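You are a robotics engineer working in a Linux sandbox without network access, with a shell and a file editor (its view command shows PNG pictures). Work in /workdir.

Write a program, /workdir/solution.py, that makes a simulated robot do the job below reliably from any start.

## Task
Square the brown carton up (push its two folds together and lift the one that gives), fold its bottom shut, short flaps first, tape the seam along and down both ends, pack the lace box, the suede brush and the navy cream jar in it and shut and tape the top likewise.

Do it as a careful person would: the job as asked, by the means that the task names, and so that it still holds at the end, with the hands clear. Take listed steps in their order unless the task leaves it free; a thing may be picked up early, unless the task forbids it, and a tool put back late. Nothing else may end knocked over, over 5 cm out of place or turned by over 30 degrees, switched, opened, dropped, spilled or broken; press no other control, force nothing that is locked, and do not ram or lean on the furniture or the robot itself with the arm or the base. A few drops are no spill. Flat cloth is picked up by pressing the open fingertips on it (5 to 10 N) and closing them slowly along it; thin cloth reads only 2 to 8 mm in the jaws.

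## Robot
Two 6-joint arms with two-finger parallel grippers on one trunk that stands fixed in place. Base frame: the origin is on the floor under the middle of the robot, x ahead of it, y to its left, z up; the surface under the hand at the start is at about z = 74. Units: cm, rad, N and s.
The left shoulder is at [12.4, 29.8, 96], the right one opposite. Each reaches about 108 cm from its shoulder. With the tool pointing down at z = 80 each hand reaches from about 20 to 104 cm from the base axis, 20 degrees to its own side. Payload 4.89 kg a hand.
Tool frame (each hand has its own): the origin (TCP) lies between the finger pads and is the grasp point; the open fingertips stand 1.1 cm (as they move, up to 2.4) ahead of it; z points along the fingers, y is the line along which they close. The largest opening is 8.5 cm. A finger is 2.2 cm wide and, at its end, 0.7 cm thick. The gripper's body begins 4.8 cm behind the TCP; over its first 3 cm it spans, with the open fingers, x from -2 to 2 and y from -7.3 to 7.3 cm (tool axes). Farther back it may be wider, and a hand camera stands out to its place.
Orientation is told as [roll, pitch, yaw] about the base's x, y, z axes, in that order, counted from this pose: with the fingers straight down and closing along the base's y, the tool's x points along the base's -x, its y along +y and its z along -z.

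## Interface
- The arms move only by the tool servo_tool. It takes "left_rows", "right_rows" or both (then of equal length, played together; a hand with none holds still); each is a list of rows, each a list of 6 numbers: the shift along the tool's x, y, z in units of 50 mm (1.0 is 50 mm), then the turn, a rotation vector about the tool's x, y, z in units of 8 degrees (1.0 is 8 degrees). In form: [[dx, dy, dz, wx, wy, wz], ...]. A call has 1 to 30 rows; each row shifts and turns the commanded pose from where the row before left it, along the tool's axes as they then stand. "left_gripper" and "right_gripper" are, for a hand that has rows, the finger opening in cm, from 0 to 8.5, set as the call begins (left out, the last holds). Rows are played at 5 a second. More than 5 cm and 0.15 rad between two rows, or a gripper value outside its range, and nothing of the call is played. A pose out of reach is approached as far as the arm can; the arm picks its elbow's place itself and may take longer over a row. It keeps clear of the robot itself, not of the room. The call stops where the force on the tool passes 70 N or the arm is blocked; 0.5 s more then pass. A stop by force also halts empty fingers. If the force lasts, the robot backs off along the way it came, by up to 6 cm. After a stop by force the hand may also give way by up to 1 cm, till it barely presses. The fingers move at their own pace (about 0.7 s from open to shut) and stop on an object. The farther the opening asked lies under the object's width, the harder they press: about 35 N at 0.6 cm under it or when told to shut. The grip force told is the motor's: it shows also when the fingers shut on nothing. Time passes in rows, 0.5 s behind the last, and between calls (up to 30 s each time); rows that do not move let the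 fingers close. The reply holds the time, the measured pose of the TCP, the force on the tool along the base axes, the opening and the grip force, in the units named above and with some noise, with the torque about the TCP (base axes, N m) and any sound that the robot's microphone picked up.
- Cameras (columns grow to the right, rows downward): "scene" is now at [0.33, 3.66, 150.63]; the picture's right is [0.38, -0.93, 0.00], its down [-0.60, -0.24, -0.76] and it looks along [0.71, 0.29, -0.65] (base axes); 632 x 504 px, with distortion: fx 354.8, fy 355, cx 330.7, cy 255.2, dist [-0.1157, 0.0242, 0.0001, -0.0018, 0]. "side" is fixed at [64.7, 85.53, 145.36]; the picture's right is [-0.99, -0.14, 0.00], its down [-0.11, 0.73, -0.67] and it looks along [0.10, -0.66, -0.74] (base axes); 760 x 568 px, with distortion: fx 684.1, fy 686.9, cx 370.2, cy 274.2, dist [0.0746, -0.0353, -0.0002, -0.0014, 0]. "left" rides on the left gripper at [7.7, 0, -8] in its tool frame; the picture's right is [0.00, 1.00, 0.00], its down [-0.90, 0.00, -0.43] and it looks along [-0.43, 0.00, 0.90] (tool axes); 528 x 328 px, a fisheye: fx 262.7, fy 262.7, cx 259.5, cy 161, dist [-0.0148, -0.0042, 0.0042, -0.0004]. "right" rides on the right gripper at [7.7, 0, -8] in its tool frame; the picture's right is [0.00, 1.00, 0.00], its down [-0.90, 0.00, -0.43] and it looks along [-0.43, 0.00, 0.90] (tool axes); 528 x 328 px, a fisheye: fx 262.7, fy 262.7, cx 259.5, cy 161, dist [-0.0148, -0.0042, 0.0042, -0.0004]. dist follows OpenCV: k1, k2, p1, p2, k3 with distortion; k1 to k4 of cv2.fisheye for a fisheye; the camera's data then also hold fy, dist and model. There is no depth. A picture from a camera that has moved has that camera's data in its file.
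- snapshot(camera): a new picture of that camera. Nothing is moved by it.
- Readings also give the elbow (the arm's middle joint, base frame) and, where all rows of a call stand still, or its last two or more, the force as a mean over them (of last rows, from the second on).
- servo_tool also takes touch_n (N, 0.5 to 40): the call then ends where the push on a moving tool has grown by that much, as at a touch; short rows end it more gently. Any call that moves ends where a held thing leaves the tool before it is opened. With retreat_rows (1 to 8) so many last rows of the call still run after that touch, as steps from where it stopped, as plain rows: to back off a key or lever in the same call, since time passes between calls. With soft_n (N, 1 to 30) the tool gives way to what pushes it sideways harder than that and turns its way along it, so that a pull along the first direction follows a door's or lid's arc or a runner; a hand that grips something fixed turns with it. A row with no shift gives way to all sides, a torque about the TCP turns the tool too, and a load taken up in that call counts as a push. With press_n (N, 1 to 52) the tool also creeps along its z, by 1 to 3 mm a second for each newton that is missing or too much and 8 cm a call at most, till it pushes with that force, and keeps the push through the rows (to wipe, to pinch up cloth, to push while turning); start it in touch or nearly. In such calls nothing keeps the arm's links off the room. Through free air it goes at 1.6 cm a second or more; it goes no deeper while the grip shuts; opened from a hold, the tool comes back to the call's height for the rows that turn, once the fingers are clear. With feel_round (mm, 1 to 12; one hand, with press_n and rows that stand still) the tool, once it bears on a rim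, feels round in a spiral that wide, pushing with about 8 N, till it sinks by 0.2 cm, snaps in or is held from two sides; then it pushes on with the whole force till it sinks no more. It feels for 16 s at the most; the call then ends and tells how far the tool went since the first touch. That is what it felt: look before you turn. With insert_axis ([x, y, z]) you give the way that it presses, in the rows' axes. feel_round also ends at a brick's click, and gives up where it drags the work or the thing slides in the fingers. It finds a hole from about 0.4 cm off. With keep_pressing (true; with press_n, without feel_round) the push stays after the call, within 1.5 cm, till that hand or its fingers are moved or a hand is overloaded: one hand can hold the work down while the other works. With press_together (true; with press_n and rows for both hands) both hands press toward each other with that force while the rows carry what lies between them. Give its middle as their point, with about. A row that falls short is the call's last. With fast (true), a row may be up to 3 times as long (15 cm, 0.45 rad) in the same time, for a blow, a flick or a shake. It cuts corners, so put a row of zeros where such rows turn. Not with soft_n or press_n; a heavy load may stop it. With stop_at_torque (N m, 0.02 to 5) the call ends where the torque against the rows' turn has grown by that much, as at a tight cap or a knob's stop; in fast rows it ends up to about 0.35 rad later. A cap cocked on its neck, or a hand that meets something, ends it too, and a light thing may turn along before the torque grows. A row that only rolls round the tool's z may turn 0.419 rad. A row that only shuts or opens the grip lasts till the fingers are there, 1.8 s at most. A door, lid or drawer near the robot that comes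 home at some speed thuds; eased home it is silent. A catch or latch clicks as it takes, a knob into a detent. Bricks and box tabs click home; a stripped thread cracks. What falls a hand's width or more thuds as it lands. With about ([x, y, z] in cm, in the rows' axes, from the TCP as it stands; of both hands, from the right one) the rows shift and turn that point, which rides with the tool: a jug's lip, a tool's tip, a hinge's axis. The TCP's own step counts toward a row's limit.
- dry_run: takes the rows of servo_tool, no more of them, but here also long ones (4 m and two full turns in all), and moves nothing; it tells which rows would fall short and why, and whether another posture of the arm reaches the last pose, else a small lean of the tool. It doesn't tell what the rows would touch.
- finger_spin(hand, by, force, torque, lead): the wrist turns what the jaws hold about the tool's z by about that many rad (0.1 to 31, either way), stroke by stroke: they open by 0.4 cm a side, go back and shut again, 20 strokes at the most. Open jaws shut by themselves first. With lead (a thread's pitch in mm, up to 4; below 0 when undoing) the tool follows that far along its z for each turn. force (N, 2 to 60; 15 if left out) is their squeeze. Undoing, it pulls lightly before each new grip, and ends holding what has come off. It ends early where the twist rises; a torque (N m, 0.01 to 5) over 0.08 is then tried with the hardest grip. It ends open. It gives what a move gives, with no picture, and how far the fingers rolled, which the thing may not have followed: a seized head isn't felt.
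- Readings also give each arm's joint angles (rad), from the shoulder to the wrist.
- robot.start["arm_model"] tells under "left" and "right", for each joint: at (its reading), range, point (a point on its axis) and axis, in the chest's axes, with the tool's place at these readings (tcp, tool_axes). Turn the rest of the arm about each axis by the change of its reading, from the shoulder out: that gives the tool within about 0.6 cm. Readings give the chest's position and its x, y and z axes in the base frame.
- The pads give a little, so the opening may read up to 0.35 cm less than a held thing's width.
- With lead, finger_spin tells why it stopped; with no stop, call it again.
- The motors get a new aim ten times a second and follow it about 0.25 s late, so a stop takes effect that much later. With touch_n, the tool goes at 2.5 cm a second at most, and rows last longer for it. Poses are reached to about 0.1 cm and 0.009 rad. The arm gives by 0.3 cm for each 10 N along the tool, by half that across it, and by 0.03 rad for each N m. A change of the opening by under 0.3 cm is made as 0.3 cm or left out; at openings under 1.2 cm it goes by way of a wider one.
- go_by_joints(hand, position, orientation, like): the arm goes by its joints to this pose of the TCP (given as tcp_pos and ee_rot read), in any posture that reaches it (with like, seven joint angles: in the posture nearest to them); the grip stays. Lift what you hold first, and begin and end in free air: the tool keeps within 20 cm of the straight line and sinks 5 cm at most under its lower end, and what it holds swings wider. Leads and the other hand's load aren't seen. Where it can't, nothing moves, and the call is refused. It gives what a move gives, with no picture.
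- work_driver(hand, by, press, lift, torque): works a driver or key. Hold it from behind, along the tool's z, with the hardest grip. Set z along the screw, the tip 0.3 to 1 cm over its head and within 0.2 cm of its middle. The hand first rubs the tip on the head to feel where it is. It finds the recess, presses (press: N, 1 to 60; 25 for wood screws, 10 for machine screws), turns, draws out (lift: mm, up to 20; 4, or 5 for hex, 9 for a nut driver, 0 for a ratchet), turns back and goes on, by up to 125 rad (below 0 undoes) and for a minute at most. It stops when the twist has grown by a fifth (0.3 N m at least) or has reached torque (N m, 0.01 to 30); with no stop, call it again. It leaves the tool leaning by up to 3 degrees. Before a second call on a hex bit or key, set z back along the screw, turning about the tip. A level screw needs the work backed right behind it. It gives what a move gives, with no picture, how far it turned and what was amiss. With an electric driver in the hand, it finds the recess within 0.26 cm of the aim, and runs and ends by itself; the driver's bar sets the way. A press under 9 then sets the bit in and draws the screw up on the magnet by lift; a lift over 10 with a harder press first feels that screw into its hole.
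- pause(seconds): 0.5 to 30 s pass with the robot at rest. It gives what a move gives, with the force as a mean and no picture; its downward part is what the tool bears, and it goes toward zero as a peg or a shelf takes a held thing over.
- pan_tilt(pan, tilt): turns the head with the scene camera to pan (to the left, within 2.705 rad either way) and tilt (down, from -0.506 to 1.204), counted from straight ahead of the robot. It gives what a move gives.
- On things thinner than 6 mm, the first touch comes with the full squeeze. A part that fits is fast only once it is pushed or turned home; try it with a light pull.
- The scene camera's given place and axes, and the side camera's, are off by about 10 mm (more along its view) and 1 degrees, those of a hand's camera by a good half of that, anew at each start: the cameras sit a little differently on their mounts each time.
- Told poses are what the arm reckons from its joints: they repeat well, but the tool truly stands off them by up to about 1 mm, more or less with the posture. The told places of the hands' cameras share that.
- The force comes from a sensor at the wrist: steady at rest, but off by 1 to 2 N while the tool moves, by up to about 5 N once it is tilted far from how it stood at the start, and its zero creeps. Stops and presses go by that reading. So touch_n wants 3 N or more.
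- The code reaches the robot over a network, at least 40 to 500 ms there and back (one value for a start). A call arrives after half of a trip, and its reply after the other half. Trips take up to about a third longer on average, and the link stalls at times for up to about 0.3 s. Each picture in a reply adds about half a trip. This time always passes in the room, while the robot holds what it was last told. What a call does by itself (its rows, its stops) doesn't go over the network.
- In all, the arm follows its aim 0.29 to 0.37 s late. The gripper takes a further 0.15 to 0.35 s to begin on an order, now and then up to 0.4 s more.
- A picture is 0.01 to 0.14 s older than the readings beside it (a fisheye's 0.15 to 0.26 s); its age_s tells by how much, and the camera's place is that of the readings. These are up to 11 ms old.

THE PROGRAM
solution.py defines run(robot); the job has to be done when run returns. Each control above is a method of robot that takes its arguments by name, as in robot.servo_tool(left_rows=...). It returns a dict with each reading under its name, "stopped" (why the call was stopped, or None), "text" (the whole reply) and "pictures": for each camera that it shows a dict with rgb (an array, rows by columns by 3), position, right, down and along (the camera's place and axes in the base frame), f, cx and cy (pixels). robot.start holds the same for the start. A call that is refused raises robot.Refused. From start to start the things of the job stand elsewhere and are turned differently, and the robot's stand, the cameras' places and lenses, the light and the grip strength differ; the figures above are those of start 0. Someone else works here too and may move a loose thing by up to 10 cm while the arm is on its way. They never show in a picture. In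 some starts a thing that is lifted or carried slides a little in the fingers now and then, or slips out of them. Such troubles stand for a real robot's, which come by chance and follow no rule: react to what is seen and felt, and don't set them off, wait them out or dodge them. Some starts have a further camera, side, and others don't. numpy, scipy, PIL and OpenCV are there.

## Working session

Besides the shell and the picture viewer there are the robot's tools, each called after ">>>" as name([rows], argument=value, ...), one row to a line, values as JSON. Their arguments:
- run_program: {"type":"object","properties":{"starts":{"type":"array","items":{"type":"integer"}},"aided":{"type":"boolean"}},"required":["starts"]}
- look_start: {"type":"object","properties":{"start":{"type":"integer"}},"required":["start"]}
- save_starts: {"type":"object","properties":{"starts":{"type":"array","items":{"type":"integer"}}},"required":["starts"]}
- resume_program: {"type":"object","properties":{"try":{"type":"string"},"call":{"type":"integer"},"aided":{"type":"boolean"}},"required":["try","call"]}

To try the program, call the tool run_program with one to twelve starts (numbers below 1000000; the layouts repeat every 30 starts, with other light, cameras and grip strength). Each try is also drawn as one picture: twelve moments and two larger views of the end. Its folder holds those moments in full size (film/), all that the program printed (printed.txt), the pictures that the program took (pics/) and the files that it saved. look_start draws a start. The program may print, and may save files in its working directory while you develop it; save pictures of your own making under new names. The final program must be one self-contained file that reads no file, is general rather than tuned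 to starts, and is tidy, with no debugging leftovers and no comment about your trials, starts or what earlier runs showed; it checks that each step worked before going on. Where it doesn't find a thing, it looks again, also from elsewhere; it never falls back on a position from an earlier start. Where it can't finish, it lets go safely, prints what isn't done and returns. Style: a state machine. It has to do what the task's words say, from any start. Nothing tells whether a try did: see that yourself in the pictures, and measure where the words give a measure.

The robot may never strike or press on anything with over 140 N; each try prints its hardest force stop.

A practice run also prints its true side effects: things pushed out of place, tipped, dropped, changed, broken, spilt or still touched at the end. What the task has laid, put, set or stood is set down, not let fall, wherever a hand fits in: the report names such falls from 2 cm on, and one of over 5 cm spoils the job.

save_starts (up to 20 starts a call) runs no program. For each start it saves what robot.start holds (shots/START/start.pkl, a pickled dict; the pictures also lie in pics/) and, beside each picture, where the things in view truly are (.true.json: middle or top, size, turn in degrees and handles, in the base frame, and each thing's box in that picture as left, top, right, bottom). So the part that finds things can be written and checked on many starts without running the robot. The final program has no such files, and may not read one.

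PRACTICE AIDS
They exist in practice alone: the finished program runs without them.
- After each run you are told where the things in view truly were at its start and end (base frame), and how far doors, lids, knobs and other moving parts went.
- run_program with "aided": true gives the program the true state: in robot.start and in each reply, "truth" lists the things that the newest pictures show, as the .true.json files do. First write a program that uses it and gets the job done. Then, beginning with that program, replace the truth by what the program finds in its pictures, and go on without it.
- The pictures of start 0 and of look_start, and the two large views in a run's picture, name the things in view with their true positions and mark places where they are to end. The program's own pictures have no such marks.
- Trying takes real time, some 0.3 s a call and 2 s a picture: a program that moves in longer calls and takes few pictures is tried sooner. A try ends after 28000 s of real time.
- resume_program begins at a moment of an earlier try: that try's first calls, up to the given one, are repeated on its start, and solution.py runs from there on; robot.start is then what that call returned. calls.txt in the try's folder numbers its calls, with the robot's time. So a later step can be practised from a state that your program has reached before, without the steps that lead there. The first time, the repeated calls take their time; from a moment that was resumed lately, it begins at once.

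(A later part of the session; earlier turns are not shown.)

```bash
cd /workdir && cat src/a_geometry.py src/b_robot.py
```

```text
"""Squares up the brown carton, shuts and tapes its bottom, packs it and shuts and tapes its top.

Lengths are in cm and angles in degrees unless they are joint angles. A pose is (position, axes).
"""
import itertools
import math
from collections import Counter, namedtuple

import cv2
import numpy as np
from scipy.ndimage import map_coordinates
from scipy.optimize import least_squares
from scipy.spatial.transform import Rotation

EX, EY, EZ = np.eye(3)
DOWN = np.diag([-1.0, 1.0, -1.0])
SIDE = {'left': 1, 'right': -1}
TABLE = 74.0


class Trouble(Exception):
    """A step did not work; the job goes on in the state `then`, or else with the same step."""

    def __init__(self, why, then=None):
        super().__init__(why)
        self.then = then


# ---------------------------------------------------------------- geometry

def vec(*values):
    return np.array(values, float)


def unit(v):
    return np.asarray(v, float) / np.linalg.norm(v)


def rot(axis, angle):
    return cv2.Rodrigues(unit(axis) * math.radians(angle))[0]


def cos(angle):
    return math.cos(math.radians(angle))


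def sin(angle):
    return math.sin(math.radians(angle))


def wrap(angle, period=360):
    return (angle + period / 2) % period - period / 2


def shifted(pose, *shift):
    return pose[0] + vec(*shift), pose[1]


def backed(pose, distance):
    return pose[0] - distance * pose[1][:, 2], pose[1]


class Block(namedtuple('Block', 'x y yaw length width height')):
    """A cuboid that stands on the table; its length lies along x at yaw 0."""

    def at(self, x=0.0, y=0.0, z=0.0):
        """The point at x, y in the block's own axes, z above the table."""
        return vec(self.x, self.y, TABLE) + rot(EZ, self.yaw) @ vec(x, y, z)

    def distance(self, points):
        local = (points - self.at(z=self.height / 2)) @ rot(EZ, self.yaw)
        out = np.abs(local) - vec(self.length, self.width, self.height) / 2
        return np.linalg.norm(np.maximum(out, 0), axis=-1) + np.minimum(out.max(-1), 0)

    def corners(self):
        return np.array([self.at(a * self.length / 2, b * self.width / 2)[:2]
                         for a, b in ((1, 1), (-1, 1), (-1, -1), (1, -1))])

    def gap(self, other):
        """How far two footprints are apart at least; below 0 where they overlap."""
        axes = np.hstack([rot(EZ, block.yaw)[:2, :2] for block in (self, other)])
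        a, b = self.corners() @ axes, other.corners() @ axes
        return np.maximum(a.min(0) - b.max(0), b.min(0) - a.max(0)).max()


def region(x0, x1, y0, y1, height=1.0):
    return Block((x0 + x1) / 2, (y0 + y1) / 2, 0.0, x1 - x0, y1 - y0, height)


# ---------------------------------------------------------------- arms

SHOULDER = vec(6.0, 42.0, 96.0)
UPPER_ARM, FOREARM, WRIST_OFFSET, WRIST, TOOL = 42.5, 39.2, 13.4, 10.0, 24.2


def ahead(opening):
    """How far the fingertips stand ahead of the TCP."""
    return float(np.interp(opening, [0, 3, 6, 8.5], [2.4, 2.35, 1.9, 1.1]))


def joints(hand, poses, spare=0.3):
    """Azimuth, shoulder, elbow, and the tool's pitch, roll and spin for each pose; NaN out of reach."""
    side = SIDE[hand]
    axes = np.array([pose[1] for pose in poses])
    wrist = np.array([pose[0] for pose in poses]) - TOOL * axes[:, :, 2] - SHOULDER * (1, side, 1)
    radius = np.maximum(np.hypot(wrist[:, 0], wrist[:, 1]), WRIST_OFFSET)
    azimuth = np.arctan2(wrist[:, 1], wrist[:, 0]) + side * np.arcsin(WRIST_OFFSET / radius)
    m = Rotation.from_rotvec(-azimuth[:, None] * EZ).as_matrix() @ axes @ DOWN
    pitch, spin = np.arctan2(m[:, 0, 2], m[:, 2, 2]), np.arctan2(m[:, 1, 0], m[:, 1, 1])
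    roll = -np.arcsin(np.clip(m[:, 1, 2], -1, 1))
    out = np.sqrt(radius ** 2 - WRIST_OFFSET ** 2) - WRIST * np.cos(pitch)
    up = wrist[:, 2] + WRIST * np.sin(pitch)
    span = np.hypot(out, up)
    elbow = np.arccos(np.clip((span ** 2 - UPPER_ARM ** 2 - FOREARM ** 2) / (2 * UPPER_ARM * FOREARM), -1, 1))
    shoulder = np.arctan2(out, up) - np.arctan2(FOREARM * np.sin(elbow), UPPER_ARM + FOREARM * np.cos(elbow))
    q = np.column_stack([azimuth, shoulder, elbow, pitch, roll, spin])
    if spare is not None:
        q[(span > UPPER_ARM + FOREARM - spare) | (elbow > 2.7) | (np.abs(spin) > 3.02) | (np.abs(roll) > 1.37)] = np.nan
    return q


def reachable(hand, poses, spare=0.3):
    return not np.isnan(joints(hand, poses, spare)).any()


def links(hand, q):
    """For rows of joint angles: the TCP, the tool's axes and a chain of points along the arm."""
    side = SIDE[hand]
    out = np.column_stack([np.cos(q[:, 0]), np.sin(q[:, 0]), np.zeros(len(q))])
    inward = -side * np.cross(EZ, out)

    def along(angle):
        return np.sin(angle)[:, None] * out + np.cos(angle)[:, None] * EZ

    elbow = SHOULDER * (1, side, 1) + UPPER_ARM * along(q[:, 1])
    first = elbow + FOREARM * along(q[:, 1] + q[:, 2])
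    second = first + WRIST_OFFSET * inward
    third = second + WRIST * along(q[:, 3] + math.pi / 2)
    axes = (Rotation.from_rotvec(q[:, :1] * EZ) * Rotation.from_euler('YXZ', q[:, 3:])).as_matrix() @ DOWN
    chain = np.stack([elbow + WRIST_OFFSET * inward, elbow, first, second, third], axis=1)
    return third + TOOL * axes[:, :, 2], axes, chain


def hand_balls(opening):
    """Balls (x, y, z, radius in the tool's axes) that fill the hand."""
    tip, pad, knuckle = ahead(opening), opening / 2, 4.8 + opening / 8.5
    finger = [(x, pad + 0.35, tip - back, 0.45) for x in (-0.7, 0.7) for back in (0.4, 1.8, 3.2)]
    finger += [(0, pad + 1.3, tip - 4.9, 1.3), (0, knuckle, -5.8, 1.5), (0, knuckle, -7.8, 1.5), (0, 2, -7, 2)]
    body = [(0, 0, -back, 3.9) for back in (11, 14, 18, 22, 26)]
    body += [(8.1, 0, -9.6, 1.9), (5, 0, -12, 1.2), (-4.0, 0, -9.7, 1.7), (-4.0, 0, -11.2, 1.7)]
    return np.array(finger + [(x, -y, z, r) for x, y, z, r in finger] + body)


def arm_balls(hand, q, tool_balls):
    """Centres (one set for each row of joint angles) and radii of balls that fill the arm and its load."""
    tcp, axes, chain = links(hand, q)
    steps = vec(0, 0.5, 1, 1.2, 1.4, 1.6, 1.8, 2, 2.5, 3, 3.5, 4)
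    weights = np.maximum(1 - np.abs(steps[:, None] - np.arange(5)), 0)
    tool = tcp[:, None] + tool_balls[:, :3] @ axes.transpose(0, 2, 1)
    return np.concatenate([tool, weights @ chain], axis=1), np.r_[tool_balls[:, 3], np.where(steps < 1.1, 7.0, 4.8)]


# ---------------------------------------------------------------- robot

# A thing in the fingers: the opening on it, balls that fill it (in the tool's axes) and where it belongs.
Hold = namedtuple('Hold', 'name width balls pose opening')


class Rig:
    """The robot's controls in terms of poses, and travel that keeps clear of known things."""

    def __init__(self, robot, obstacles):
        self.robot = robot
        self.obstacles = obstacles
        self.reply = robot.start
        self.aim = {hand: self.pose(hand) for hand in SIDE}
        self.held = dict.fromkeys(SIDE)
        self.heard = set()

    def pose(self, hand):
        turn = Rotation.from_euler('xyz', self.reply[hand + '_ee_rot']).as_matrix()
        return np.array(self.reply[hand + '_tcp_pos'], float), turn @ DOWN

    def force(self, hand):
        return np.array(self.reply[hand + '_contact_force'], float)

    def opening(self, hand):
        return self.reply[hand + '_opening']

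    def lost(self, hand):
        hold = self.held[hand]
        return bool(hold) and (self.opening(hand) < hold.width - 0.5 or 'left the tool' in (self.reply['stopped'] or ''))

    def sync(self, *hands):
        """Counts further moves from where the hands are."""
        for hand in hands:
            self.aim[hand] = self.pose(hand)

    def play(self, paths, grip=None, **options):
        """Runs the hands through lists of poses. Tells whether a touch that was asked for ended it."""
        count = max(map(len, paths.values()))
        for first in range(0, count, 30):
            call = {hand + '_gripper': float(opening) for hand, opening in (grip or {}).items()}
            for hand, path in paths.items():
                rows = call[hand + '_rows'] = []
                for index in range(first, min(count, first + 30)):
                    (p, axes), goal = self.aim[hand], path[min(index, len(path) - 1)]
                    turn = Rotation.from_matrix(axes.T @ goal[1]).as_rotvec(degrees=True)
                    rows.append(np.r_[axes.T @ (goal[0] - p) / 5, turn / 8].tolist())
                    self.aim[hand] = goal
            try:
                self.reply = self.robot.servo_tool(**call, **options)
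            except self.robot.Refused as refusal:
                self.sync(*paths)
                raise Trouble(f'a move was refused: {refusal}')
            text, stop = self.reply['text'], self.reply['stopped']
            self.heard.update(line for line in text.split('\n') if 'heard' in line)
            for hand in filter(self.lost, paths):
                raise Trouble(f'the {self.held[hand].name} has slipped out of the fingers')
            if stop or 'as far as the arm can' in text:
                self.sync(*paths)
                if stop and 'touch_n' in options:
                    return True
                raise Trouble(f'a move ended early: {stop or "out of reach"}')
        return False

    def move(self, left=None, right=None, step=4.0, turn=7.5, rest=0, grip=None, **options):
        """Takes each hand along straight lines through one pose or a list of them, both in step."""
        goals = {hand: [self.aim[hand]] + (goal if isinstance(goal, list) else [goal])
                 for hand, goal in (('left', left), ('right', right)) if goal is not None}
        paths = {hand: [] for hand in goals}
        for leg in range(1, max(map(len, goals.values()))):
            legs = {}
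            for hand, way in goals.items():
                (p0, r0), (p1, r1) = (way[min(index, len(way) - 1)] for index in (leg - 1, leg))
                legs[hand] = p0, r0, p1 - p0, Rotation.from_matrix(r1 @ r0.T).as_rotvec()
            rows = max(1, *(math.ceil(max(np.linalg.norm(shift) / step, np.linalg.norm(np.degrees(spin)) / turn))
                            for _, _, shift, spin in legs.values()))
            for hand, (p0, r0, shift, spin) in legs.items():
                paths[hand] += [(p0 + shift * part, cv2.Rodrigues(spin * part)[0] @ r0)
                                for part in np.arange(1, rows + 1) / rows]
        return self.play({hand: path + path[-1:] * rest for hand, path in paths.items()}, grip, **options)

    def grip(self, hand, opening):
        self.play({hand: [self.aim[hand]]}, {hand: opening})

    def feel(self, hand):
        """The force on a hand at rest."""
        self.play({hand: [self.aim[hand]] * 3})
        return self.force(hand)

    def press(self, hand, direction, force, reach, zero=None):
        """Moves a hand along a direction till it pushes with about that force; returns the unloaded reading."""
        zero = self.feel(hand) if zero is None else zero
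        give = 0.04 + 0.1 * bool(self.held[hand]) * (1 - (direction @ self.aim[hand][1][:, 2]) ** 2)
        gone = 0.0
        while gone < reach:
            missing = force - (zero - self.force(hand)) @ direction
            if abs(missing) < 0.2 * force:
                return zero
            step = float(np.clip(missing * give, -0.8, 0.8))
            self.move(**{hand: shifted(self.aim[hand], *(step * direction))}, rest=3)
            gone += abs(step)
        raise Trouble(f'the {hand} hand does not find the surface that it should press on')

    def balls(self, hand, opening=None):
        balls = hand_balls(self.opening(hand) if opening is None else opening)
        return np.vstack([balls, self.held[hand].balls]) if self.held[hand] else balls

    def clearance(self, hand, q, balls, blocks=None):
        """For each row of joint angles, how far the arm stays off the blocks (or else off everything known)."""
        centres, radii = arm_balls(hand, q, balls)
        gaps = [block.distance(centres) for block in (self.obstacles() if blocks is None else blocks)]
        if blocks is None:
            other = 'left' if hand == 'right' else 'right'
            theirs, sizes = arm_balls(other, joints(other, [self.aim[other]], None), self.balls(other))
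            apart = np.linalg.norm(centres[:, :, None] - theirs[0], axis=-1) - sizes
            gaps += [centres[..., 2] - TABLE, apart.min(-1) - 1]
        return (np.min(gaps, axis=0) - radii).min(-1)

    def route(self, hand, goal, balls):
        """Rows of joint angles along a short, clear way to the goal."""
        start, end = joints(hand, [self.aim[hand]], None)[0], joints(hand, [goal], 0)[0]
        if np.isnan(end).any():
            raise Trouble(f'the {hand} hand cannot reach {goal[0].round()}')
        ends = self.clearance(hand, np.array([start, end]), balls)
        weight = vec(70, 70, 50, 25, 25, 25)

        def lengths(way):
            return np.r_[0, np.cumsum(np.linalg.norm(np.diff(way, axis=0) * weight, axis=1) + 1e-6)]

        raised = [vec(0, -lift, fold, 0, 0, 0) for lift, fold in ((0.08, 0), (0.18, 0), (0.3, 0.1), (0.45, 0.45))]
        detours = np.random.default_rng(0).normal((0, -0.3, 0.3, 0, 0, 0), (0.35, 0.2, 0.3, 0.2, 0.2, 0.5), (60, 6))
        ways = [[start, end]] + [[start, start + a, end + b, end] for a in raised for b in raised]
        ways += [[start, start + raised[0], (start + end) / 2 + d, end + raised[0], end] for d in detours]
        best, best_margin = None, -1.0
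        for way in sorted(map(np.array, ways), key=lambda way: lengths(way)[-1]):
            if way[:, 2].min() < min(0.3, start[2], end[2]) or way[:, 2].max() > 2.7 or np.abs(way[:, 5]).max() > 3.06:
                continue
            marks = lengths(way)
            gone = np.linspace(0, marks[-1], int(marks[-1] / 1.5) + 2)
            q = np.column_stack([np.interp(gone, marks, column) for column in way.T])
            wanted = np.minimum(3.0, np.minimum(ends[0] + 0.15 * gone, ends[1] + 0.15 * gone[::-1]) - 0.3)
            margin = (self.clearance(hand, q, balls) - wanted).min()
            if margin > best_margin:
                best, best_margin = q, margin
            if margin >= 0:
                break
        if best is None:
            raise Trouble(f'the {hand} hand finds no clear way to {goal[0].round()}')
        return best

    def travel(self, hand, goal, opening=None):
        """Takes a hand through free air to the goal."""
        self.sync(hand)
        widest = max(self.opening(hand), opening or 0)
        tcp, axes, _ = links(hand, self.route(hand, goal, self.balls(hand, widest)))
        step = 3.0 if self.held[hand] else 4.5
        turns = Rotation.from_matrix(axes[1:] @ axes[:-1].transpose(0, 2, 1)).magnitude()
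        effort = np.r_[0, np.cumsum(np.maximum(np.linalg.norm(np.diff(tcp, axis=0), axis=1) / step, turns / 0.14))]
        keep = [0]
        for index in range(1, len(effort) - 1):
            if effort[index + 1] - effort[keep[-1]] > 1:
                keep.append(index)
        path = [(tcp[index], axes[index]) for index in keep[1:]] + [goal]
        self.move(**{hand: path}, step=4.8, turn=8.3, rest=1, grip=None if opening is None else {hand: opening})
        self.sync(hand)

    def picture(self, hand):
        return View(self.robot.snapshot(camera=hand)['pictures'][hand], hand, self.pose(hand), self.opening(hand))


CAMERA_AT = vec(7.7, 0, -8)
CAMERA_AXES = rot(EY, -25.5) @ rot(EZ, 90)


def viewpoint(target, distance, slant, bearing, spin):
    """The pose from which the hand's camera sees the target clear of the fingers.

    The camera stands off by `slant` from the vertical toward `bearing`; at spin 0 it is on the robot's side.
    """
    lean = rot(rot(EZ, bearing) @ EY, slant)
    axes = lean @ rot(EZ, spin) @ DOWN @ rot(EY, 17)
    return target + distance * lean @ EZ - axes @ CAMERA_AT, axes
```

```bash
cd /workdir && cat src/c_vision.py src/d_things.py
```

```text
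# ---------------------------------------------------------------- vision

# Each tint is log(R/G) and log(B/G) under white light, and how far off that direction a colour may lie.
TINTS = {'brown': (0.19, -0.27, 0.13), 'green': (-0.36, -0.2, 0.17), 'navy': (-0.15, 0.34, 0.2),
         'blue': (-0.22, 0.32, 0.2), 'red': (0.8, -0.06, 0.25), 'orange': (0.42, -0.52, 0.25)}


def round_kernel(size):
    return cv2.getStructuringElement(cv2.MORPH_ELLIPSE, (size, size))


class View:
    """A picture of a hand's camera, as maps of how much each pixel is of a tint."""

    def __init__(self, picture, hand, tool, opening):
        self.hand, self.tool = hand, tool
        self.told = np.array(picture['position'], float)
        u, _, vt = np.linalg.svd(np.column_stack([picture['right'], picture['down'], picture['along']]))
        self.position, self.axes = self.told, u @ vt
        self.told_axes = self.axes
        self.focal, self.middle = vec(picture['f'], picture['fy']), vec(picture['cx'], picture['cy'])
        self.lens = np.array(picture['dist'][:4], float)
        rgb = cv2.GaussianBlur(np.asarray(picture['rgb'], np.float32), (0, 0), 0.7)
        self.seen = self.free_of_fingers(rgb.shape[:2], opening)
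        red, green, blue = np.log(rgb + 4).transpose(2, 0, 1)
        colour = np.dstack([red - green, blue - green])
        plain = (self.seen > 0) & (rgb.min(-1) > 40) & (rgb.max(-1) < 250)
        grey = np.zeros(2)
        for tolerance in (0.2, 0.12, 0.08):
            near = plain & (np.linalg.norm(colour - grey, axis=-1) < tolerance)
            grey = np.median(colour[near], axis=0) if near.sum() > 500 else grey
        self.colour, self.light = (colour - grey).astype(np.float32), green
        self.maps = {}

    def free_of_fingers(self, shape, opening):
        rows, columns = np.indices(shape)
        seen = (np.hypot(columns - self.middle[0], rows - self.middle[1]) < 255).astype(np.uint8)
        balls = hand_balls(opening)
        for side in (1, -1):
            finger = balls[(balls[:, 1] * side > 0) & (balls[:, 2] > -7.5)]
            rim = np.vstack([finger[:, :3] + (finger[:, 3:] + 0.45) * d for d in (EX, -EX, EY, -EY, EZ)])
            pixels = self.project(self.tool[0] + rim @ self.tool[1].T)
            cv2.fillConvexPoly(seen, cv2.convexHull(pixels[pixels[:, 0] > -900].astype(np.int32)), 0)
        return seen.astype(np.float32)

    def mounted(self, mount):
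        """Corrects the told place of the camera by a shift and a turn in its own axes."""
        self.position = self.told + self.told_axes @ mount[:3]
        self.axes = self.told_axes @ cv2.Rodrigues(np.radians(mount[3:]))[0]
        return self

    def project(self, points):
        local = (points - self.position) @ self.axes
        radius = np.hypot(local[..., 0], local[..., 1]) + 1e-9
        angle = np.arctan2(radius, local[..., 2])
        bent = angle * np.polyval(np.r_[self.lens[::-1], 1], angle * angle)
        pixels = local[..., :2] * (bent / radius)[..., None] * self.focal + self.middle
        return np.where(angle[..., None] < 1.5, pixels, -1000).astype(np.float32)

    def likeness(self, tint):
        if tint not in self.maps:
            *colour, spread = TINTS[tint]
            strength = self.colour @ (colour / np.dot(colour, colour))
            off = np.linalg.norm(self.colour - strength[..., None] * colour, axis=-1)
            like = np.clip(strength, 0, 1) * np.exp(-(off / spread / np.maximum(strength, 1)) ** 4)
            if tint == 'navy':  # the area within the light ring that is printed on the jar's blue lid
                lines = np.clip((cv2.morphologyEx(self.light, cv2.MORPH_TOPHAT, round_kernel(11)) - 0.06) / 0.14, 0, 1)
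                lines *= cv2.morphologyEx(like, cv2.MORPH_CLOSE, round_kernel(11)) ** 2
                like = cv2.morphologyEx(lines, cv2.MORPH_CLOSE, round_kernel(23))
            if tint == 'orange':  # stronger than brown card
                like *= np.clip((strength - 0.7) / 0.25, 0, 1)
            self.maps[tint] = like.astype(np.float32)
        return self.maps[tint]

    def sample(self, image, points):
        """An image's values at points of the room, and whether each is in sight."""
        pixels = self.project(points).reshape(-1, 2)
        values = map_coordinates(image, pixels.T[::-1], order=1)
        seen = map_coordinates(self.seen, pixels.T[::-1], order=0) > 0
        return values.reshape(points.shape[:-1]), seen.reshape(points.shape[:-1])


# Points round an upright prism of one tint, with their outward normals; it reaches from `low` to `high`.
Outline = namedtuple('Outline', 'tint points normals low high tolerance', defaults=[0.35])
Fit = namedtuple('Fit', 'x y yaw support')


def oblong(tint, length, width, low, high, centre=(0, 0)):
    points, normals = [], []
    for normal, half, span in (((1, 0), length / 2, width), ((0, 1), width / 2, length)):
        offsets = np.linspace(-0.5, 0.5, int(np.clip(span / 1.2, 4, 16))) * (span - min(0.4 * span, 1.6))
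        for sign, offset in itertools.product((1, -1), offsets):
            normals.append(sign * vec(*normal))
            points.append(centre + normals[-1] * half + offset * vec(*normal[::-1]))
    return Outline(tint, np.array(points), np.array(normals), low, high)


def disc(tint, radius, low, high, centre=(0, 0)):
    normals = np.array([(cos(angle), sin(angle)) for angle in range(0, 360, 18)])
    return Outline(tint, centre + radius * normals, normals, low, high)


def silhouette(outline, places, view):
    """The points and normals of an outline as the view sees it, for each of the places (x, y, yaw)."""
    c, s = np.cos(np.radians(places[:, 2:])), np.sin(np.radians(places[:, 2:]))

    def turned(v):
        return np.stack([c * v[:, 0] - s * v[:, 1], s * v[:, 0] + c * v[:, 1], 0 * c * v[:, 0]], axis=-1)

    points, normals = turned(outline.points) + (places * (1, 1, 0))[:, None], turned(outline.normals)
    facing = ((view.position - points) * normals).sum(-1) > 0
    points[..., 2] = TABLE + np.where(facing, outline.low, outline.high)
    return points, normals


def search(views, shape, area, yaws, step):
    """The few places within an area at which the outlines of a shape best match the views."""
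    first = shape[0]
    grid = np.array([area.at(x, y, np.mean(first.high)) for x in np.arange(-area.length / 2, area.length / 2, step)
                     for y in np.arange(-area.width / 2, area.width / 2, step)])
    votes = [view.sample(cv2.blur(view.likeness(first.tint), (9, 9)), grid) for view in views]
    likely = sum(like * seen for like, seen in votes) > 0.2 * sum(seen for _, seen in votes)
    places = np.array([(*(point - rot(EZ, yaw) @ np.r_[first.points.mean(0), 0])[:2], yaw)
                       for yaw in yaws for point in grid[likely]]).reshape(-1, 3)
    score, count = np.zeros(len(places)), np.zeros(len(places))
    for view, outline in itertools.product(views, shape):
        points, normals = silhouette(outline, places, view)
        inner, seen = view.sample(view.likeness(outline.tint), points - 0.8 * step * normals)
        outer, also = view.sample(view.likeness(outline.tint), points + 0.8 * step * normals)
        score += ((inner - outer) * seen * also).sum(1)
        count += (0.3 + 0.7 * seen * also).sum(1)
    best = []
    for place in places[np.argsort(-score / count)[:300]]:
        if len(best) < 3 and all(np.hypot(*(place - other)[:2]) > 2.5 * step for other in best):
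            best.append(place)
    return best


def edges(view, outline, place, window):
    """Looks across an outline for the tint's edge. Gives the rays to it and which points are seen and found."""
    (points,), (normals,) = silhouette(outline, place[None], view)
    offsets = np.arange(-window - 0.4, window + 0.41, 0.05)
    profile, seen = view.sample(view.likeness(outline.tint), points[:, None] + offsets[:, None] * normals[:, None])
    kernel = np.r_[np.linspace(0.5, 1.5, 8), 0, np.linspace(-1.5, -0.5, 8)] / 8
    drop = np.lib.stride_tricks.sliding_window_view(profile, 17, axis=1) @ kernel
    peak = (drop * np.exp(-0.3 * (offsets[8:-8] / window) ** 2)).argmax(1)
    seen = seen.all(1)
    found = seen & (drop[np.arange(len(peak)), peak] > 0.3) & (peak > 0) & (peak < drop.shape[1] - 1)
    return (points + offsets[8 + peak, None] * normals - view.position) @ view.axes, seen, found


def refine(views, shape, place, windows=(0.9, 0.6, 0.5), mount=None):
    """Fits a shape to the edges near a place. Given a mount, it is fitted too, in place."""
    pairs = list(itertools.product(views, shape))
    for window in windows:
        measured = [edges(view, outline, place, window) for view, outline in pairs]

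        def misses(values):
            parts = []
            for (view, outline), (rays, _, found) in zip(pairs, measured):
                if mount is not None:
                    view.mounted(values[3:])
                (points,), (normals,) = silhouette(outline, values[None, :3], view)
                rays = rays @ view.axes.T
                hits = view.position + rays * (points[:, 2:] - view.position[2]) / rays[:, 2:]
                parts.append(((hits - points) * normals).sum(1)[found])
            return np.concatenate(parts)

        def cost(values):
            miss = misses(values)
            return np.r_[np.sign(miss) * 0.2 * np.sqrt(np.log1p((miss / 0.2) ** 2)),
                         (values[:3] - place) * (0.02, 0.02, 0.002), values[3:] * 0.4]

        values = least_squares(cost, place if mount is None else np.r_[place, mount]).x
        place = values[:3]
        if mount is not None:
            mount[:] = values[3:]
        good = np.abs(misses(values)) < shape[0].tolerance
    normals = np.vstack([outline.normals[found] for (_, outline), (_, _, found) in zip(pairs, measured)])[good]
    held = np.linalg.eigvalsh(normals.T @ normals)[0] >= 3
    return Fit(*place, held * good.sum() / max(sum(seen.sum() for _, seen, _ in measured), 12))


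def locate(views, shape, area, yaws, step=0.7):
    """The best fit of a shape within an area."""
    windows = (1.3 * step, max(0.7 * step, 0.6), 0.5)
    fits = [refine(views, shape, place, windows) for place in search(views, shape, area, yaws, step)]
    return max(fits, key=lambda fit: fit.support, default=Fit(area.x, area.y, 0.0, 0.0))


def slide(before, now, tint, points):
    """How a held thing has turned and shifted in the jaws between two views, from points on it in the tool's axes."""
    def motion(values):
        return vec(values[0], 0, values[1]), rot(EY, values[2])

    values = np.zeros(3)
    for blur in (12, 5, 1.5):
        first, second = (cv2.GaussianBlur(view.likeness(tint), (0, 0), blur) for view in (before, now))
        wanted, seen = before.sample(first, before.tool[0] + points @ before.tool[1].T)

        def misses(values):
            shift, turn = motion(values)
            like, also = now.sample(second, now.tool[0] + (points @ turn.T + shift) @ now.tool[1].T)
            return np.r_[((like - wanted) * also)[seen], values * (5, 5, 0.02)]

        values = least_squares(lambda v: misses(v - 10), values + 10, diff_step=2e-3, x_scale=(1, 1, 5)).x - 10
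    return motion(values)


def table_edge(views):
    """The x of the table's front edge: the line at table height that is an edge of plain colours in all views."""
    xs, ys = np.arange(48, 78, 0.1), np.arange(-35, 48, 0.5)
    points = np.stack(np.broadcast_arrays(xs[:, None], ys, TABLE), axis=-1)
    votes = np.zeros(len(xs) - 6)
    for view in views:
        light, seen = view.sample(view.light, points)
        tinted, _ = view.sample(np.linalg.norm(view.colour, axis=-1), points)
        plain = cv2.erode((seen & (tinted < 0.2)).astype(np.uint8), np.ones((13, 1)))[3:-3]
        step = cv2.blur((light[6:] - light[:-6]) * plain, (15, 1))
        votes += np.minimum(np.abs(step), 0.12).sum(1) / (plain.sum(1) + 20)
    votes -= cv2.blur(votes[:, None], (1, 41))[:, 0]
    return xs[3 + votes.argmax()], votes.max() / votes.std()


def mat_edge(views, edge):
    """The y of the blue mat's left edge."""
    ys = np.arange(-25, 25, 0.5)
    points = np.stack(np.broadcast_arrays(edge + np.arange(6, 38)[:, None], ys, TABLE), axis=-1)
    samples = [view.sample(view.likeness('blue'), points) for view in views]
    blue = sum((like * seen).sum(0) for like, seen in samples) / (sum(seen.sum(0) for _, seen in samples) + 1)
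    return ys[blue > 0.45].max(initial=ys[0])


# ---------------------------------------------------------------- the things of the job

# The carton's extent in x, y and z in each stance, and the x and z of the middle of its walls.
STANCES = {'flat': (27.2, 40.9, 1.4, 0.0, 0.7),
           'squared': (27.2, 24.6, 17.6, 0.0, 8.8),
           'bottom open': (17.6, 24.6, 27.2, 0.0, 13.6),
           'bottom half shut': (17.6, 24.6, 27.2, 0.0, 13.6),
           'bottom shut': (17.6, 24.6, 18.9, 0.0, 13.6),
           'on its side': (18.9, 24.6, 17.6, 4.15, 8.8),
           'top open': (17.6, 24.6, 18.9, 0.0, 5.3),
           'top half shut': (17.6, 24.6, 18.9, 0.0, 5.3),
           'top shut': (17.6, 24.6, 10.6, 0.0, 5.3)}
HALF_WALL, FLAP = 5.1, 8.5


def carton_shape(stance):
    length, width, height = STANCES[stance][:3]
    outline = oblong('brown', length, width, 0.0, height)
    if stance == 'flat':
        y = outline.points[:, 1]
        return [outline._replace(low=np.interp(y, [-20.5, -3.5], [0.6, 0]), high=np.interp(y, [3.5, 20.5], [1.4, 0.8]))]
    if 'half shut' in stance:  # only the long flaps stand up
        return [outline._replace(high=height - FLAP * np.abs(outline.normals[:, 1]), tolerance=0.8)]
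    return [outline._replace(tolerance=0.5 if 'shut' in stance else 1.0)]


# `slot` is the item's place in the carton: clear of the short flaps' swing, with room for the hand over it.
# There the hand is turned by `spin` and tilted by `tilt` about the line along which it closes.
Item = namedtuple('Item', 'size shape grip_height slot spin tilt')
ITEMS = {'lace box': Item((8.5, 4.2, 2.6), [oblong('green', 8.5, 4.2, 0.0, 2.6)], 0.5, (2.2, 4.2), 0, 0),
         'suede brush': Item((10.0, 3.6, 4.0), [oblong('brown', 10.1, 3.7, 1.5, 3.8)], 1.3, (2.2, -1.55), 0, 0),
         'navy cream jar': Item((4.8, 4.8, 4.2), [disc('navy', 2.05, 4.2, 4.2)], 1.3, (-5.1, 2.3), 162, -22)}

# The tape gun as it lies, in its own axes: x from handle to nose, z up from the table.
GUN = 'tape gun'
GUN_SHAPE = [oblong('red', 12.4, 2.2, 1.3, 4.5, (-9.15, -1.8)), disc('red', 3.6, 5.3, 5.3, (3.8, 1.0))]
GUN_GRIP, GUN_ROLLER = vec(-8.5, -1.8, 2.9), vec(14.15, -5.05, 2.9)
GUN_TOOL = rot(EY, -45) @ DOWN @ rot(EZ, 180)
GUN_BALLS = np.array([(x, -1.8, 2.9, 2.0) for x in (-13.5, -10, -6.5, -3)] + [(14, -4.5, 2.9, 2.8), (11, -2.5, 2.9, 2.8)]
                     + [(3.8 + 3 * cos(a), 1 + 3 * sin(a), 2.9, 2.8) for a in range(0, 360, 60)])
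GUN_MARKS = np.array([(x, y, 4.4) for x in np.arange(-4.8, -1.8, 0.06) for y in np.arange(-2.2, -1.35, 0.1)]
                     + [(3.8 + r * cos(a), 1 + r * sin(a), 5.3) for r in np.arange(2.4, 4.7, 0.15) for a in range(60, 301, 4)])


def gun_blocks(gun):
    return [Block(*gun.at(-9.35, -1.8)[:2], gun.yaw, 12.0, 2.2, 4.6), Block(*gun.at(6, 0)[:2], gun.yaw, 18.7, 12.5, 5.8)]


def surroundings(edge, mat):
    """Blocks to keep out of, laid out from the table's front edge and the mat's left edge."""
    card, shoe_stand = region(edge + 43, 160, -90, mat + 56, 32), region(edge + 39, 160, -90, mat - 3, 22)
    cloth, kit = region(edge + 12, edge + 35, -90, mat - 4.5, 4.5), region(edge, 160, -90, mat - 36, 14)
    wall, door_handle = region(-50, 160, mat + 95, 150, 150), region(edge - 12, edge + 3, mat + 89, 150, 33)
    return [card, shoe_stand, cloth, kit, wall, door_handle]


def work_place(edge, mat):
    """Where the carton stands to be worked on: at the table's edge, in reach of both arms and off the wall."""
    x = edge + 10.5
    return vec(x, min(mat + 34, 32, math.sqrt(97.5 ** 2 - (x - SHOULDER[0]) ** 2) - SHOULDER[1]))


# ---------------------------------------------------------------- poses of the hands

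def fingertip(point, axes):
    """Shut fingers whose lowest edge is at the point."""
    return point - axes @ vec(-1.1 * np.clip(8 * axes[2, 0], -1, 1), 0, ahead(0)), axes


def two_fingers(hand, point, tilt, turn=np.eye(3)):
    """Open fingers side by side, camera outward, that touch an end of the carton at the point."""
    axes = turn @ rot(EX, -SIDE[hand] * tilt) @ rot(EZ, -SIDE[hand] * 90) @ DOWN
    return point - axes @ vec(-1.1, 0, ahead(6)), axes


def one_jaw(point, roll):
    """The right hand, wide open and rolled, with the tip of its lower finger at the point."""
    axes = rot(EX, roll) @ DOWN
    return point - axes @ vec(0, -4.25, ahead(8.5)), axes


def on_corner(hinge, angle, roll, pitch, squeeze=0.4):
    """The right hand, wide open, with a finger on each of the two walls that meet at the rising fold."""
    wall, normal = vec(0, -cos(angle), sin(angle)), vec(0, -sin(angle), -cos(angle))
    axes = rot(EX, roll) @ rot(EY, -pitch) @ DOWN
    lower, upper = (axes @ vec(1.1, y, ahead(8.5)) for y in (-4.25, 4.25))
    fold = hinge + 17 * wall
    place = np.linalg.solve([normal, EZ, EX], [normal @ (fold - lower) + 0.35, fold[2] + 0.35 - upper[2], fold[0] - lower[0]])
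    return place - squeeze * wall, axes


def on_flap(hinge, inward, angle, radius, axes):
    """Shut fingers on the outer face of a flap that is folded in by the angle."""
    along, normal = EZ * cos(angle) + inward * sin(angle), EZ * sin(angle) - inward * cos(angle)
    off = 0.2 + 1.1 * abs(normal @ axes[:, 0]) + 0.7 * abs(normal @ axes[:, 1])
    return hinge + radius * along + off * normal - ahead(0) * axes[:, 2], axes


def pointing(azimuth, dip):
    """Tool axes that point toward the azimuth and down by the dip, with the camera on top."""
    return rot(EZ, azimuth) @ rot(EY, dip - 90) @ rot(EZ, 180) @ DOWN


def on_item(name, block, spin, tilt, along=0.0):
    """The pose that holds an item across its width."""
    item = ITEMS[name]
    axes = rot(EZ, block.yaw + spin) @ rot(EY, tilt) @ DOWN
    low = ahead(item.size[1]) * cos(tilt) + 1.1 * abs(sin(tilt))
    return block.at(along, 0, item.grip_height + low), axes
```

```bash
cd /workdir && sed -n 1,345p src/e_job.py
```

```text
# ---------------------------------------------------------------- the job

PARKED = {'left': (vec(46, 52, 106), DOWN), 'right': (vec(46, -22, 106), DOWN)}
HOLDING = pointing(20, 25) @ rot(EZ, 10)
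FOLDING = rot(EY, -15) @ rot(EX, -35) @ rot(EZ, -90) @ DOWN


class Job:
    """What is known of the bench, and one method for each state; each returns the next state."""

    def __init__(self, robot):
        self.rig = Rig(robot, self.obstacles)
        self.mounts = {hand: np.zeros(6) for hand in SIDE}
        self.furniture = [region(48, 140, -80, 90, 14), region(93, 140, -80, 90, 32), region(-50, 140, 84, 120, 120)]
        self.edge = self.station = self.carton = self.stance = self.view = None
        self.things = {}
        self.gun_home = self.gun_view = self.gun_slide = None
        self.holding_flaps = False
        self.end = 'bottom'
        self.creased = set()
        self.done = set()
        self.visits = Counter()

    # ------------------------------------------------------------ what is where

    def obstacles(self, *without):
        blocks = self.furniture + ([] if self.carton is None or 'carton' in without else [self.carton])
        without += tuple(hold.name for hold in self.rig.held.values() if hold)
        for name, block in self.things.items():
            if name not in without:
                blocks = blocks + (gun_blocks(block) if name == GUN else [block])
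        return blocks

    def set_carton(self, stance, x, y, yaw=0.0):
        self.stance, self.carton = stance, Block(x, y, yaw, *STANCES[stance][:3])

    def picture(self, hand):
        return self.rig.picture(hand).mounted(self.mounts[hand])

    def look(self, hand, target, distance, bearing=0, slant=0, spins=range(0, 360, 30)):
        """A picture of the target from as near the wished direction as the arm safely gets."""
        rig = self.rig
        wish = rot(rot(EZ, bearing) @ EY, slant) @ EZ
        ways = [(0, 0)] + list(itertools.product((10, 20, 30, 42, 55), range(0, 360, 30)))
        options = [(viewpoint(target, distance, lean, toward, spin), rot(rot(EZ, toward) @ EY, lean) @ EZ)
                   for lean, toward in ways for spin in spins]
        q = joints(hand, [pose for pose, _ in options], 1.0)
        effort = np.linalg.norm((q - joints(hand, [rig.aim[hand]], None)) * (1, 1, 1, 1, 1, 0.4), axis=1)
        cost = effort + 5 * np.array([np.linalg.norm(direction - wish) for _, direction in options])
        for index in np.argsort(np.nan_to_num(cost, nan=1e3))[:np.isfinite(cost).sum()]:
            pose, direction = options[index]
            sight = target + np.linspace(3, distance, 12)[:, None] * direction
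            hidden = self.carton is not None and self.carton.distance(target) > 1 > self.carton.distance(sight).min()
            if not hidden and q[index, 3] < 0.5 and rig.clearance(hand, q[index, None], hand_balls(8.5))[0] > 3:
                rig.travel(hand, pose, 8.5)
                return self.picture(hand)
        raise Trouble(f'the {hand} camera has no view of {target.round()}')

    def sight_carton(self, *stances):
        """Looks for the carton in one of the stances and notes where it is."""
        for bearing, slant, distance in ((180, 0, 28), (150, 25, 30), (210, 25, 36)):
            distance += 8 * (stances[0] == 'flat')
            view = self.look('left', self.carton.at(z=STANCES[stances[0]][2]), distance, bearing, slant,
                             self.carton.yaw + vec(-20, 0, 20, 160, 200))
            area = Block(*self.carton[:3], 26, 26, 0)
            fits = {stance: locate([view], carton_shape(stance), area, self.carton.yaw + np.arange(-36, 37, 6), 1.4)
                    for stance in stances}
            stance = max(fits, key=lambda stance: fits[stance].support)
            if fits[stance].support > 0.6:
                self.set_carton(stance, *fits[stance][:3])
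                self.view = view
                return self.carton
        raise Trouble(f'the carton is not seen {stances[0]}')

    def recognise(self, name, views, area):
        """Notes where a thing is if the views show it within the area."""
        if name == GUN:
            fit, size = locate(views, GUN_SHAPE, area, range(-60, 61, 6)), (30.7, 12.5, 5.8)
        else:
            size = ITEMS[name].size
            fit = locate(views, ITEMS[name].shape, area, range(0, 180 if size[0] > size[1] else 1, 12))
        if fit.support > 0.55:
            self.things[name] = Block(*fit[:3], *size)
        return bool(fit.support > 0.55)

    def bench(self, name):
        """The part of the table where a thing may lie."""
        return region(self.edge, self.edge + 44, *((35, 85) if name == GUN else (-25, 60)))

    def find(self, name):
        """Looks closely at a thing: where it was last, then from other sides, then all over the table."""
        distance = 32 if name == GUN else 25

        def close_look(bearing, slant):
            last = self.things[name]
            target = last.at(-4 * (name == GUN), 0, last.height)
            view = self.look('left', target, distance, bearing, slant)
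            return self.recognise(name, [view], Block(*target[:2], 0, 28, 28, 0)) and math.dist(last[:2], self.things[name][:2])

        for bearing, slant in ((180, 0), (120, 25), (240, 25)):
            moved = name in self.things and close_look(bearing, slant)
            if moved is not False and (moved < 4 or close_look(180, 0) is not False):
                return self.things[name]
        for x, y in ((12, 0), (30, 5), (30, 35), (15, 58)):
            view = self.look('left', vec(self.edge + x, y, TABLE), 36)
            if self.recognise(name, [view], self.bench(name)) and close_look(180, 0) is not False:
                return self.things[name]
        raise Trouble(f'the {name} is not found')

    def park(self, hand):
        if np.linalg.norm(self.rig.pose(hand)[0] - PARKED[hand][0]) > 3:
            self.rig.travel(hand, PARKED[hand], 8.5)

    # ------------------------------------------------------------ finding everything

    def survey(self):
        """Finds the bench and the things on it, and the true places of the cameras from the flat carton."""
        stops = {'left': (((76, 34), 42, 20, 180, 0), ((80, 52), 38, 10, 180, -90),
                          ((80, 22), 38, 8, 180, -165), ((84, 10), 34, 15, 170, 100)),
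                 'right': (((78, 16), 40, 25, 215, 20), ((78, 16), 38, 15, 230, -120), ((78, 20), 38, 20, 240, 110))}
        views, fits, again = {}, {}, self.visits['survey'] - 1
        for hand, other in (('right', 'left'), ('left', 'right')):
            self.park(other)
            views[hand] = []
            for target, distance, slant, bearing, spin in stops[hand]:
                self.rig.travel(hand, viewpoint(vec(*target, TABLE), distance + 2 * again, slant + 4 * again, bearing, spin))
                views[hand].append(self.rig.picture(hand))
            shape = carton_shape('flat')
            rough = locate(views[hand], shape, region(58, 102, 8, 50), range(-45, 46, 5), 1.6)
            self.mounts[hand] = np.zeros(6)
            fits[hand] = refine(views[hand], shape, np.array(rough[:3]), (2, 1.2, 0.7, 0.5), self.mounts[hand])
            if fits[hand].support < 0.65:
                raise Trouble(f'the {hand} camera does not show the flat carton')
        self.edge, contrast = table_edge(views['left'] + views['right'])
        if contrast < 2.5:
            raise Trouble('the edge of the table is not seen')
        mat = mat_edge(views['left'] + views['right'], self.edge)
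        self.furniture = surroundings(self.edge, mat)
        self.set_carton('flat', *fits['left'][:3])
        for name in (*ITEMS, GUN):
            if not self.recognise(name, views['left'], self.bench(name)):
                self.find(name)
        self.station = work_place(self.edge, mat)
        return 'align'

    # ------------------------------------------------------------ making room

    def berth(self, flat):
        """Where the flat carton should lie: square to the table's edge, where both arms reach its folds."""
        x, gun = self.edge + 4.5, gun_blocks(self.things[GUN])

        def merit(y):
            way = [flat._replace(x=flat.x + (x - flat.x) * k, y=flat.y + (y - flat.y) * k, yaw=flat.yaw * (1 - k))
                   for k in (0.2, 0.4, 0.6, 0.8, 1)]
            items = min(block.gap(self.things[name]) for block in way for name in ITEMS)
            tool = min(block.gap(part) for block in way + [region(x - 4, x + 4, y + 20, y + 23.5)] for part in gun)
            return min(items, 1) + 3 * min(tool, 1) - 0.05 * abs(y - self.station[1] - 3)

        return flat._replace(x=x, y=max(np.arange(20, 42, 0.5), key=merit), yaw=0.0)

    def align(self):
        """Draws the flat carton to its berth under the fingertips of both hands."""
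        rig = self.rig
        flat = self.sight_carton('flat')
        goal = self.berth(flat)
        if abs(goal.x - flat.x) < 1.5 and abs(goal.y - flat.y) < 2.5 and abs(flat.yaw) < 3:
            return 'gather'
        touch = {'left': ((-1.5, 12, 1.1), rot(EY, -10) @ DOWN), 'right': ((-1.5, -13, 1.3), rot(EZ, 40) @ rot(EY, -30) @ DOWN)}

        def tips(block, height):
            return {hand: shifted(fingertip(block.at(*at), axes), 0, 0, height) for hand, (at, axes) in touch.items()}

        for hand, pose in tips(flat, 6).items():
            rig.travel(hand, pose, 0)
        rig.move(**tips(flat, 0.5), rest=3)
        for hand in SIDE:
            rig.press(hand, -EZ, 6, 1.6, rig.force(hand))
        depth = {hand: rig.aim[hand][0][2] - pose[0][2] for hand, pose in tips(flat, 0).items()}
        lag = 0.6 * unit(goal.at() - flat.at() + 1e-3)
        rig.move(**{hand: shifted(pose, *lag[:2], depth[hand]) for hand, pose in tips(goal, 0).items()}, step=1.2, rest=2)
        self.carton = goal
        rig.move(**tips(goal, 7))
        self.park('right')
        return 'align'

    def grasps(self, name, block, hands, tilts, blocks, margin=0.0):
        """The ways to take or leave an item that are in reach and clear of the blocks, best first."""
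        length, width, _ = ITEMS[name].size
        spins = range(0, 360, 180 if length > width else 15)
        found = []
        for hand, spin, tilt in itertools.product(hands, spins, tilts):
            pose = on_item(name, block, spin, tilt)
            q = joints(hand, [pose, backed(pose, 3), backed(pose, 7), shifted(pose, 0, 0, 5.5)], 0.5 + margin)
            if np.isnan(q).any():
                continue
            for opening in (width + 2.8, width + 1.4):
                balls = hand_balls(opening)
                gap = self.rig.clearance(hand, q, balls, blocks).min()
                if min(gap - margin / 2, self.rig.clearance(hand, q, balls, [region(0, 200, -90, 90, 0)]).min()) > 0.2:
                    cost = abs(tilt) / 20 + 0.3 * abs(q[0, 5]) - opening + 0.5 * (hand == 'right') - min(gap, 2)
                    found.append((cost, Grasp(hand, spin, tilt, opening)))
                    break
        return [grasp for _, grasp in sorted(found)]

    def packing_grasps(self, name, block, carton, margin=0.0):
        earlier = list(ITEMS)[:list(ITEMS).index(name)]
        blocks = self.obstacles('carton', name, *earlier) + [carton._replace(length=19.5, width=26.5)]
        return self.grasps(name, block, ['left'], [ITEMS[name].tilt], blocks, margin)

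    def well_placed(self, name, block, margin=0.0):
        """Whether an item is out of the way of the work on the carton and can be taken for packing."""
        (x, y), carton = self.station, self.carton
        zones = [region(x - 30, x + 11.5, y - 19.5, y + 25)]
        if self.stance == 'flat':
            zones += [region(x - 30, carton.x + 7.5, min(carton.y - 26.5, y - 22), y), carton]
            carton = Block(x, y, 0.0, *STANCES['top open'][:3])
        return all(block.gap(zone) > margin for zone in zones) and bool(self.packing_grasps(name, block, carton, margin))

    def relocate(self, name):
        """Carries an item to a free place beside or behind the carton. Tells whether there is a way."""
        block, blocks = self.things[name], self.obstacles(name)
        ways = {}
        for grasp in self.grasps(name, block, SIDE, range(-55, 36, 5), blocks):
            ways.setdefault((grasp.hand, grasp.tilt), grasp)
        yaws = range(0, 180 if block.length > block.width else 1, 30)
        spots = [block._replace(x=self.edge + x, y=y, yaw=yaw) for x in np.arange(7, 37, 1.5) for y in range(-10, 50, 2)
                 for yaw in yaws if ways and math.dist((self.edge + x, y), SHOULDER[:2]) < 94]
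        spots.sort(key=lambda spot: math.dist(spot[:2], block[:2]) + math.dist(spot[:2], SHOULDER[:2]))
        for spot in spots:
            if (all(spot.gap(other) > (3.2 if other.height < 5 else 2) for other in blocks)
                    and self.well_placed(name, spot, 0.8)):
                for grasp in ways.values():
                    for there in self.grasps(name, spot, [grasp.hand], [grasp.tilt], blocks):
                        self.pick(name, grasp)
                        self.put(there.hand, on_item(name, spot, there.spin, there.tilt), there.opening)
                        self.things[name] = spot
                        return True
        return False

    def pull(self, name):
        """Slides an item toward the left shoulder under the shut fingers. Tells whether there is a way."""
        rig, block, blocks = self.rig, self.things[name], self.obstacles(name)
        home = math.degrees(math.atan2(*(SHOULDER - block.at())[1::-1]))
        for length, swerve, dip, lean in itertools.product((10, 6), (0, -20, -40, 20, -60), (60, 50, 40, 32), (0, 14, -14)):
            shift, axes = rot(EZ, home + swerve) @ vec(length, 0, 0), pointing(home + 180, dip) @ rot(EZ, lean)
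            start = fingertip(block.at(z=block.height), axes)
            way = [shifted(start, *(shift * k)) for k in (0, 0.5, 1)]
            q = joints('left', way + [shifted(start, 0, 0, 3), shifted(start, 0, 0, -0.5)], 0.3)
            trail = [block._replace(x=block.x + shift[0] * k, y=block.y + shift[1] * k) for k in (0.25, 0.5, 0.75, 1)]
            if (not np.isnan(q).any() and rig.clearance('left', q, hand_balls(0), blocks).min() > 0.5
                    and all(part.gap(other) > 0.3 for part in trail for other in blocks)):
                rig.travel('left', shifted(start, 0, 0, 3), 0)
                rig.move(left=shifted(start, 0, 0, 0.6), rest=3)
                rig.press('left', -EZ, 4.5, 1.8, rig.force('left'))
                rig.move(left=shifted(rig.aim['left'], *shift), step=0.8, rest=2)
                self.things[name] = trail[-1]
                rig.move(left=shifted(rig.aim['left'], 0, 0, 4))
                rig.grip('left', 8.5)
                return True
        return False

    def gather(self):
        """Moves the items that lie in the way, or too far off to be packed past the standing carton."""
        misplaced = [name for name in ITEMS if not self.well_placed(name, self.things[name])]
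        if not misplaced:
            return 'square'
        for action, name in itertools.product((self.relocate, self.pull), sorted(misplaced, key=lambda name: self.things[name].x)):
            if self.well_placed(name, self.find(name)) or action(name):
                self.park('right')
                self.find(name)
                return 'gather'
        raise Trouble(f'there is no way to move the {misplaced[0]}')

    # ------------------------------------------------------------ taking and putting

    def pick(self, name, grasp):
        rig, hand, block = self.rig, grasp.hand, self.things[name]
        if hand == 'right':
            self.park('left')
        pose = on_item(name, block, grasp.spin, grasp.tilt)
        rig.travel(hand, backed(pose, 7), grasp.opening)
        if refine([self.picture(hand)], ITEMS[name].shape, np.array(block[:3]), (0.8,)).support < 0.4:
            raise Trouble(f'the {name} is no longer where it was')
        if rig.move(**{hand: pose}, step=0.5, touch_n=10):
            raise Trouble(f'the fingers meet something beside the {name}')
        rig.grip(hand, block.width - 1)
        if abs(rig.opening(hand) - block.width) > 0.7:
            rig.grip(hand, grasp.opening)
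            raise Trouble(f'the {name} is not in the fingers')
        middles = [block.at(x * (block.length - block.width) / 2, 0, block.height / 2) for x in (-1, 0, 1)]
        self.hold(hand, name, np.c_[middles, [max(block.width, block.height) / 2 + 0.2] * 3], pose, grasp.opening)
        rig.move(**{hand: shifted(pose, 0, 0, 5.5)}, step=1.5)

    def hold(self, hand, name, balls, home, opening):
        """Notes that a hand holds a thing, which the balls fill, and from which pose to let go of it again."""
        p, axes = self.rig.aim[hand]
        self.rig.held[hand] = Hold(name, self.rig.opening(hand), np.c_[(balls[:, :3] - p) @ axes, balls[:, 3]], home, opening)

    def put(self, hand, pose, opening, above=5.5, slack=1.6):
        """Lowers a held thing till it stands, lets go and draws the hand back."""
        rig = self.rig
        rig.travel(hand, shifted(pose, 0, 0, above))
        rig.move(**{hand: shifted(pose, 0, 0, -1.2)}, step=0.5, touch_n=5)
        if rig.pose(hand)[0][2] > pose[0][2] + slack:
            raise Trouble(f'the {rig.held[hand].name} meets something on its way down')
        rig.held[hand] = None
        rig.grip(hand, opening)
        rig.move(**{hand: shifted(pose, 0, 0, above)}, step=2)

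    def put_back(self, hand):
        name, _, _, pose, opening = self.rig.held[hand]
        if name == GUN:
            self.rig.travel(hand, shifted(self.despite_slide(pose), 0, 0, 7))
            self.watch_gun()
            pose = self.despite_slide(pose)
        self.put(hand, pose, opening, slack=3.0)
        self.things[name] = self.gun_home if name == GUN else self.things[name]

    # ------------------------------------------------------------ squaring and turning the carton

    def square(self):
        """Pushes the two folds together, lifts the one that gives and bends the walls past upright."""
        rig = self.rig
        flat = self.sight_carton('flat')
        if abs(flat.x - self.edge - 4.5) > 2 or abs(flat.yaw) > 4:
            return 'align'
        stop, fold = flat.at(0, 20.45, 0.15), flat.at(0, -20.45, 0.9)
        rig.travel('left', two_fingers('left', stop + (0, 0.7, 7), 0), 6)
        rig.travel('right', one_jaw(fold + (0, -0.9, 7), 25), 8.5)
        if rig.move(left=two_fingers('left', stop + (0, 0.7, 1.5), 0), right=one_jaw(fold + (0, -0.9, 1.5), 25), touch_n=12):
            raise Trouble('a hand meets something beside the folds', 'gather')
        rig.move(left=two_fingers('left', stop + (0, 0.7, 0), 0), right=one_jaw(fold + (0, -0.9, 0), 25), step=0.5, rest=3)
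        zero = rig.force('right')
        rig.move(left=two_fingers('left', stop - (0, 0.3, 0), 0), right=one_jaw(fold + (0, 0.7, 0), 25), step=0.5, rest=3)
        if (zero - rig.force('right'))[1] < 3:
            raise Trouble('the folds are not between the fingers')
        slide = stop[1] - 12 - self.station[1]

        def raised(angle):
            part = float(np.clip((angle - 30) / 50, 0, 1))
            shift = vec(0, -slide * part, 0)
            return (two_fingers('left', stop + shift + (0, -0.3, 0.6 * part), 34 * part),
                    one_jaw(fold + shift + (0, 16.9 - 16.2 * cos(angle), 15.3 * sin(angle)), 25 + angle / 4.5))
```

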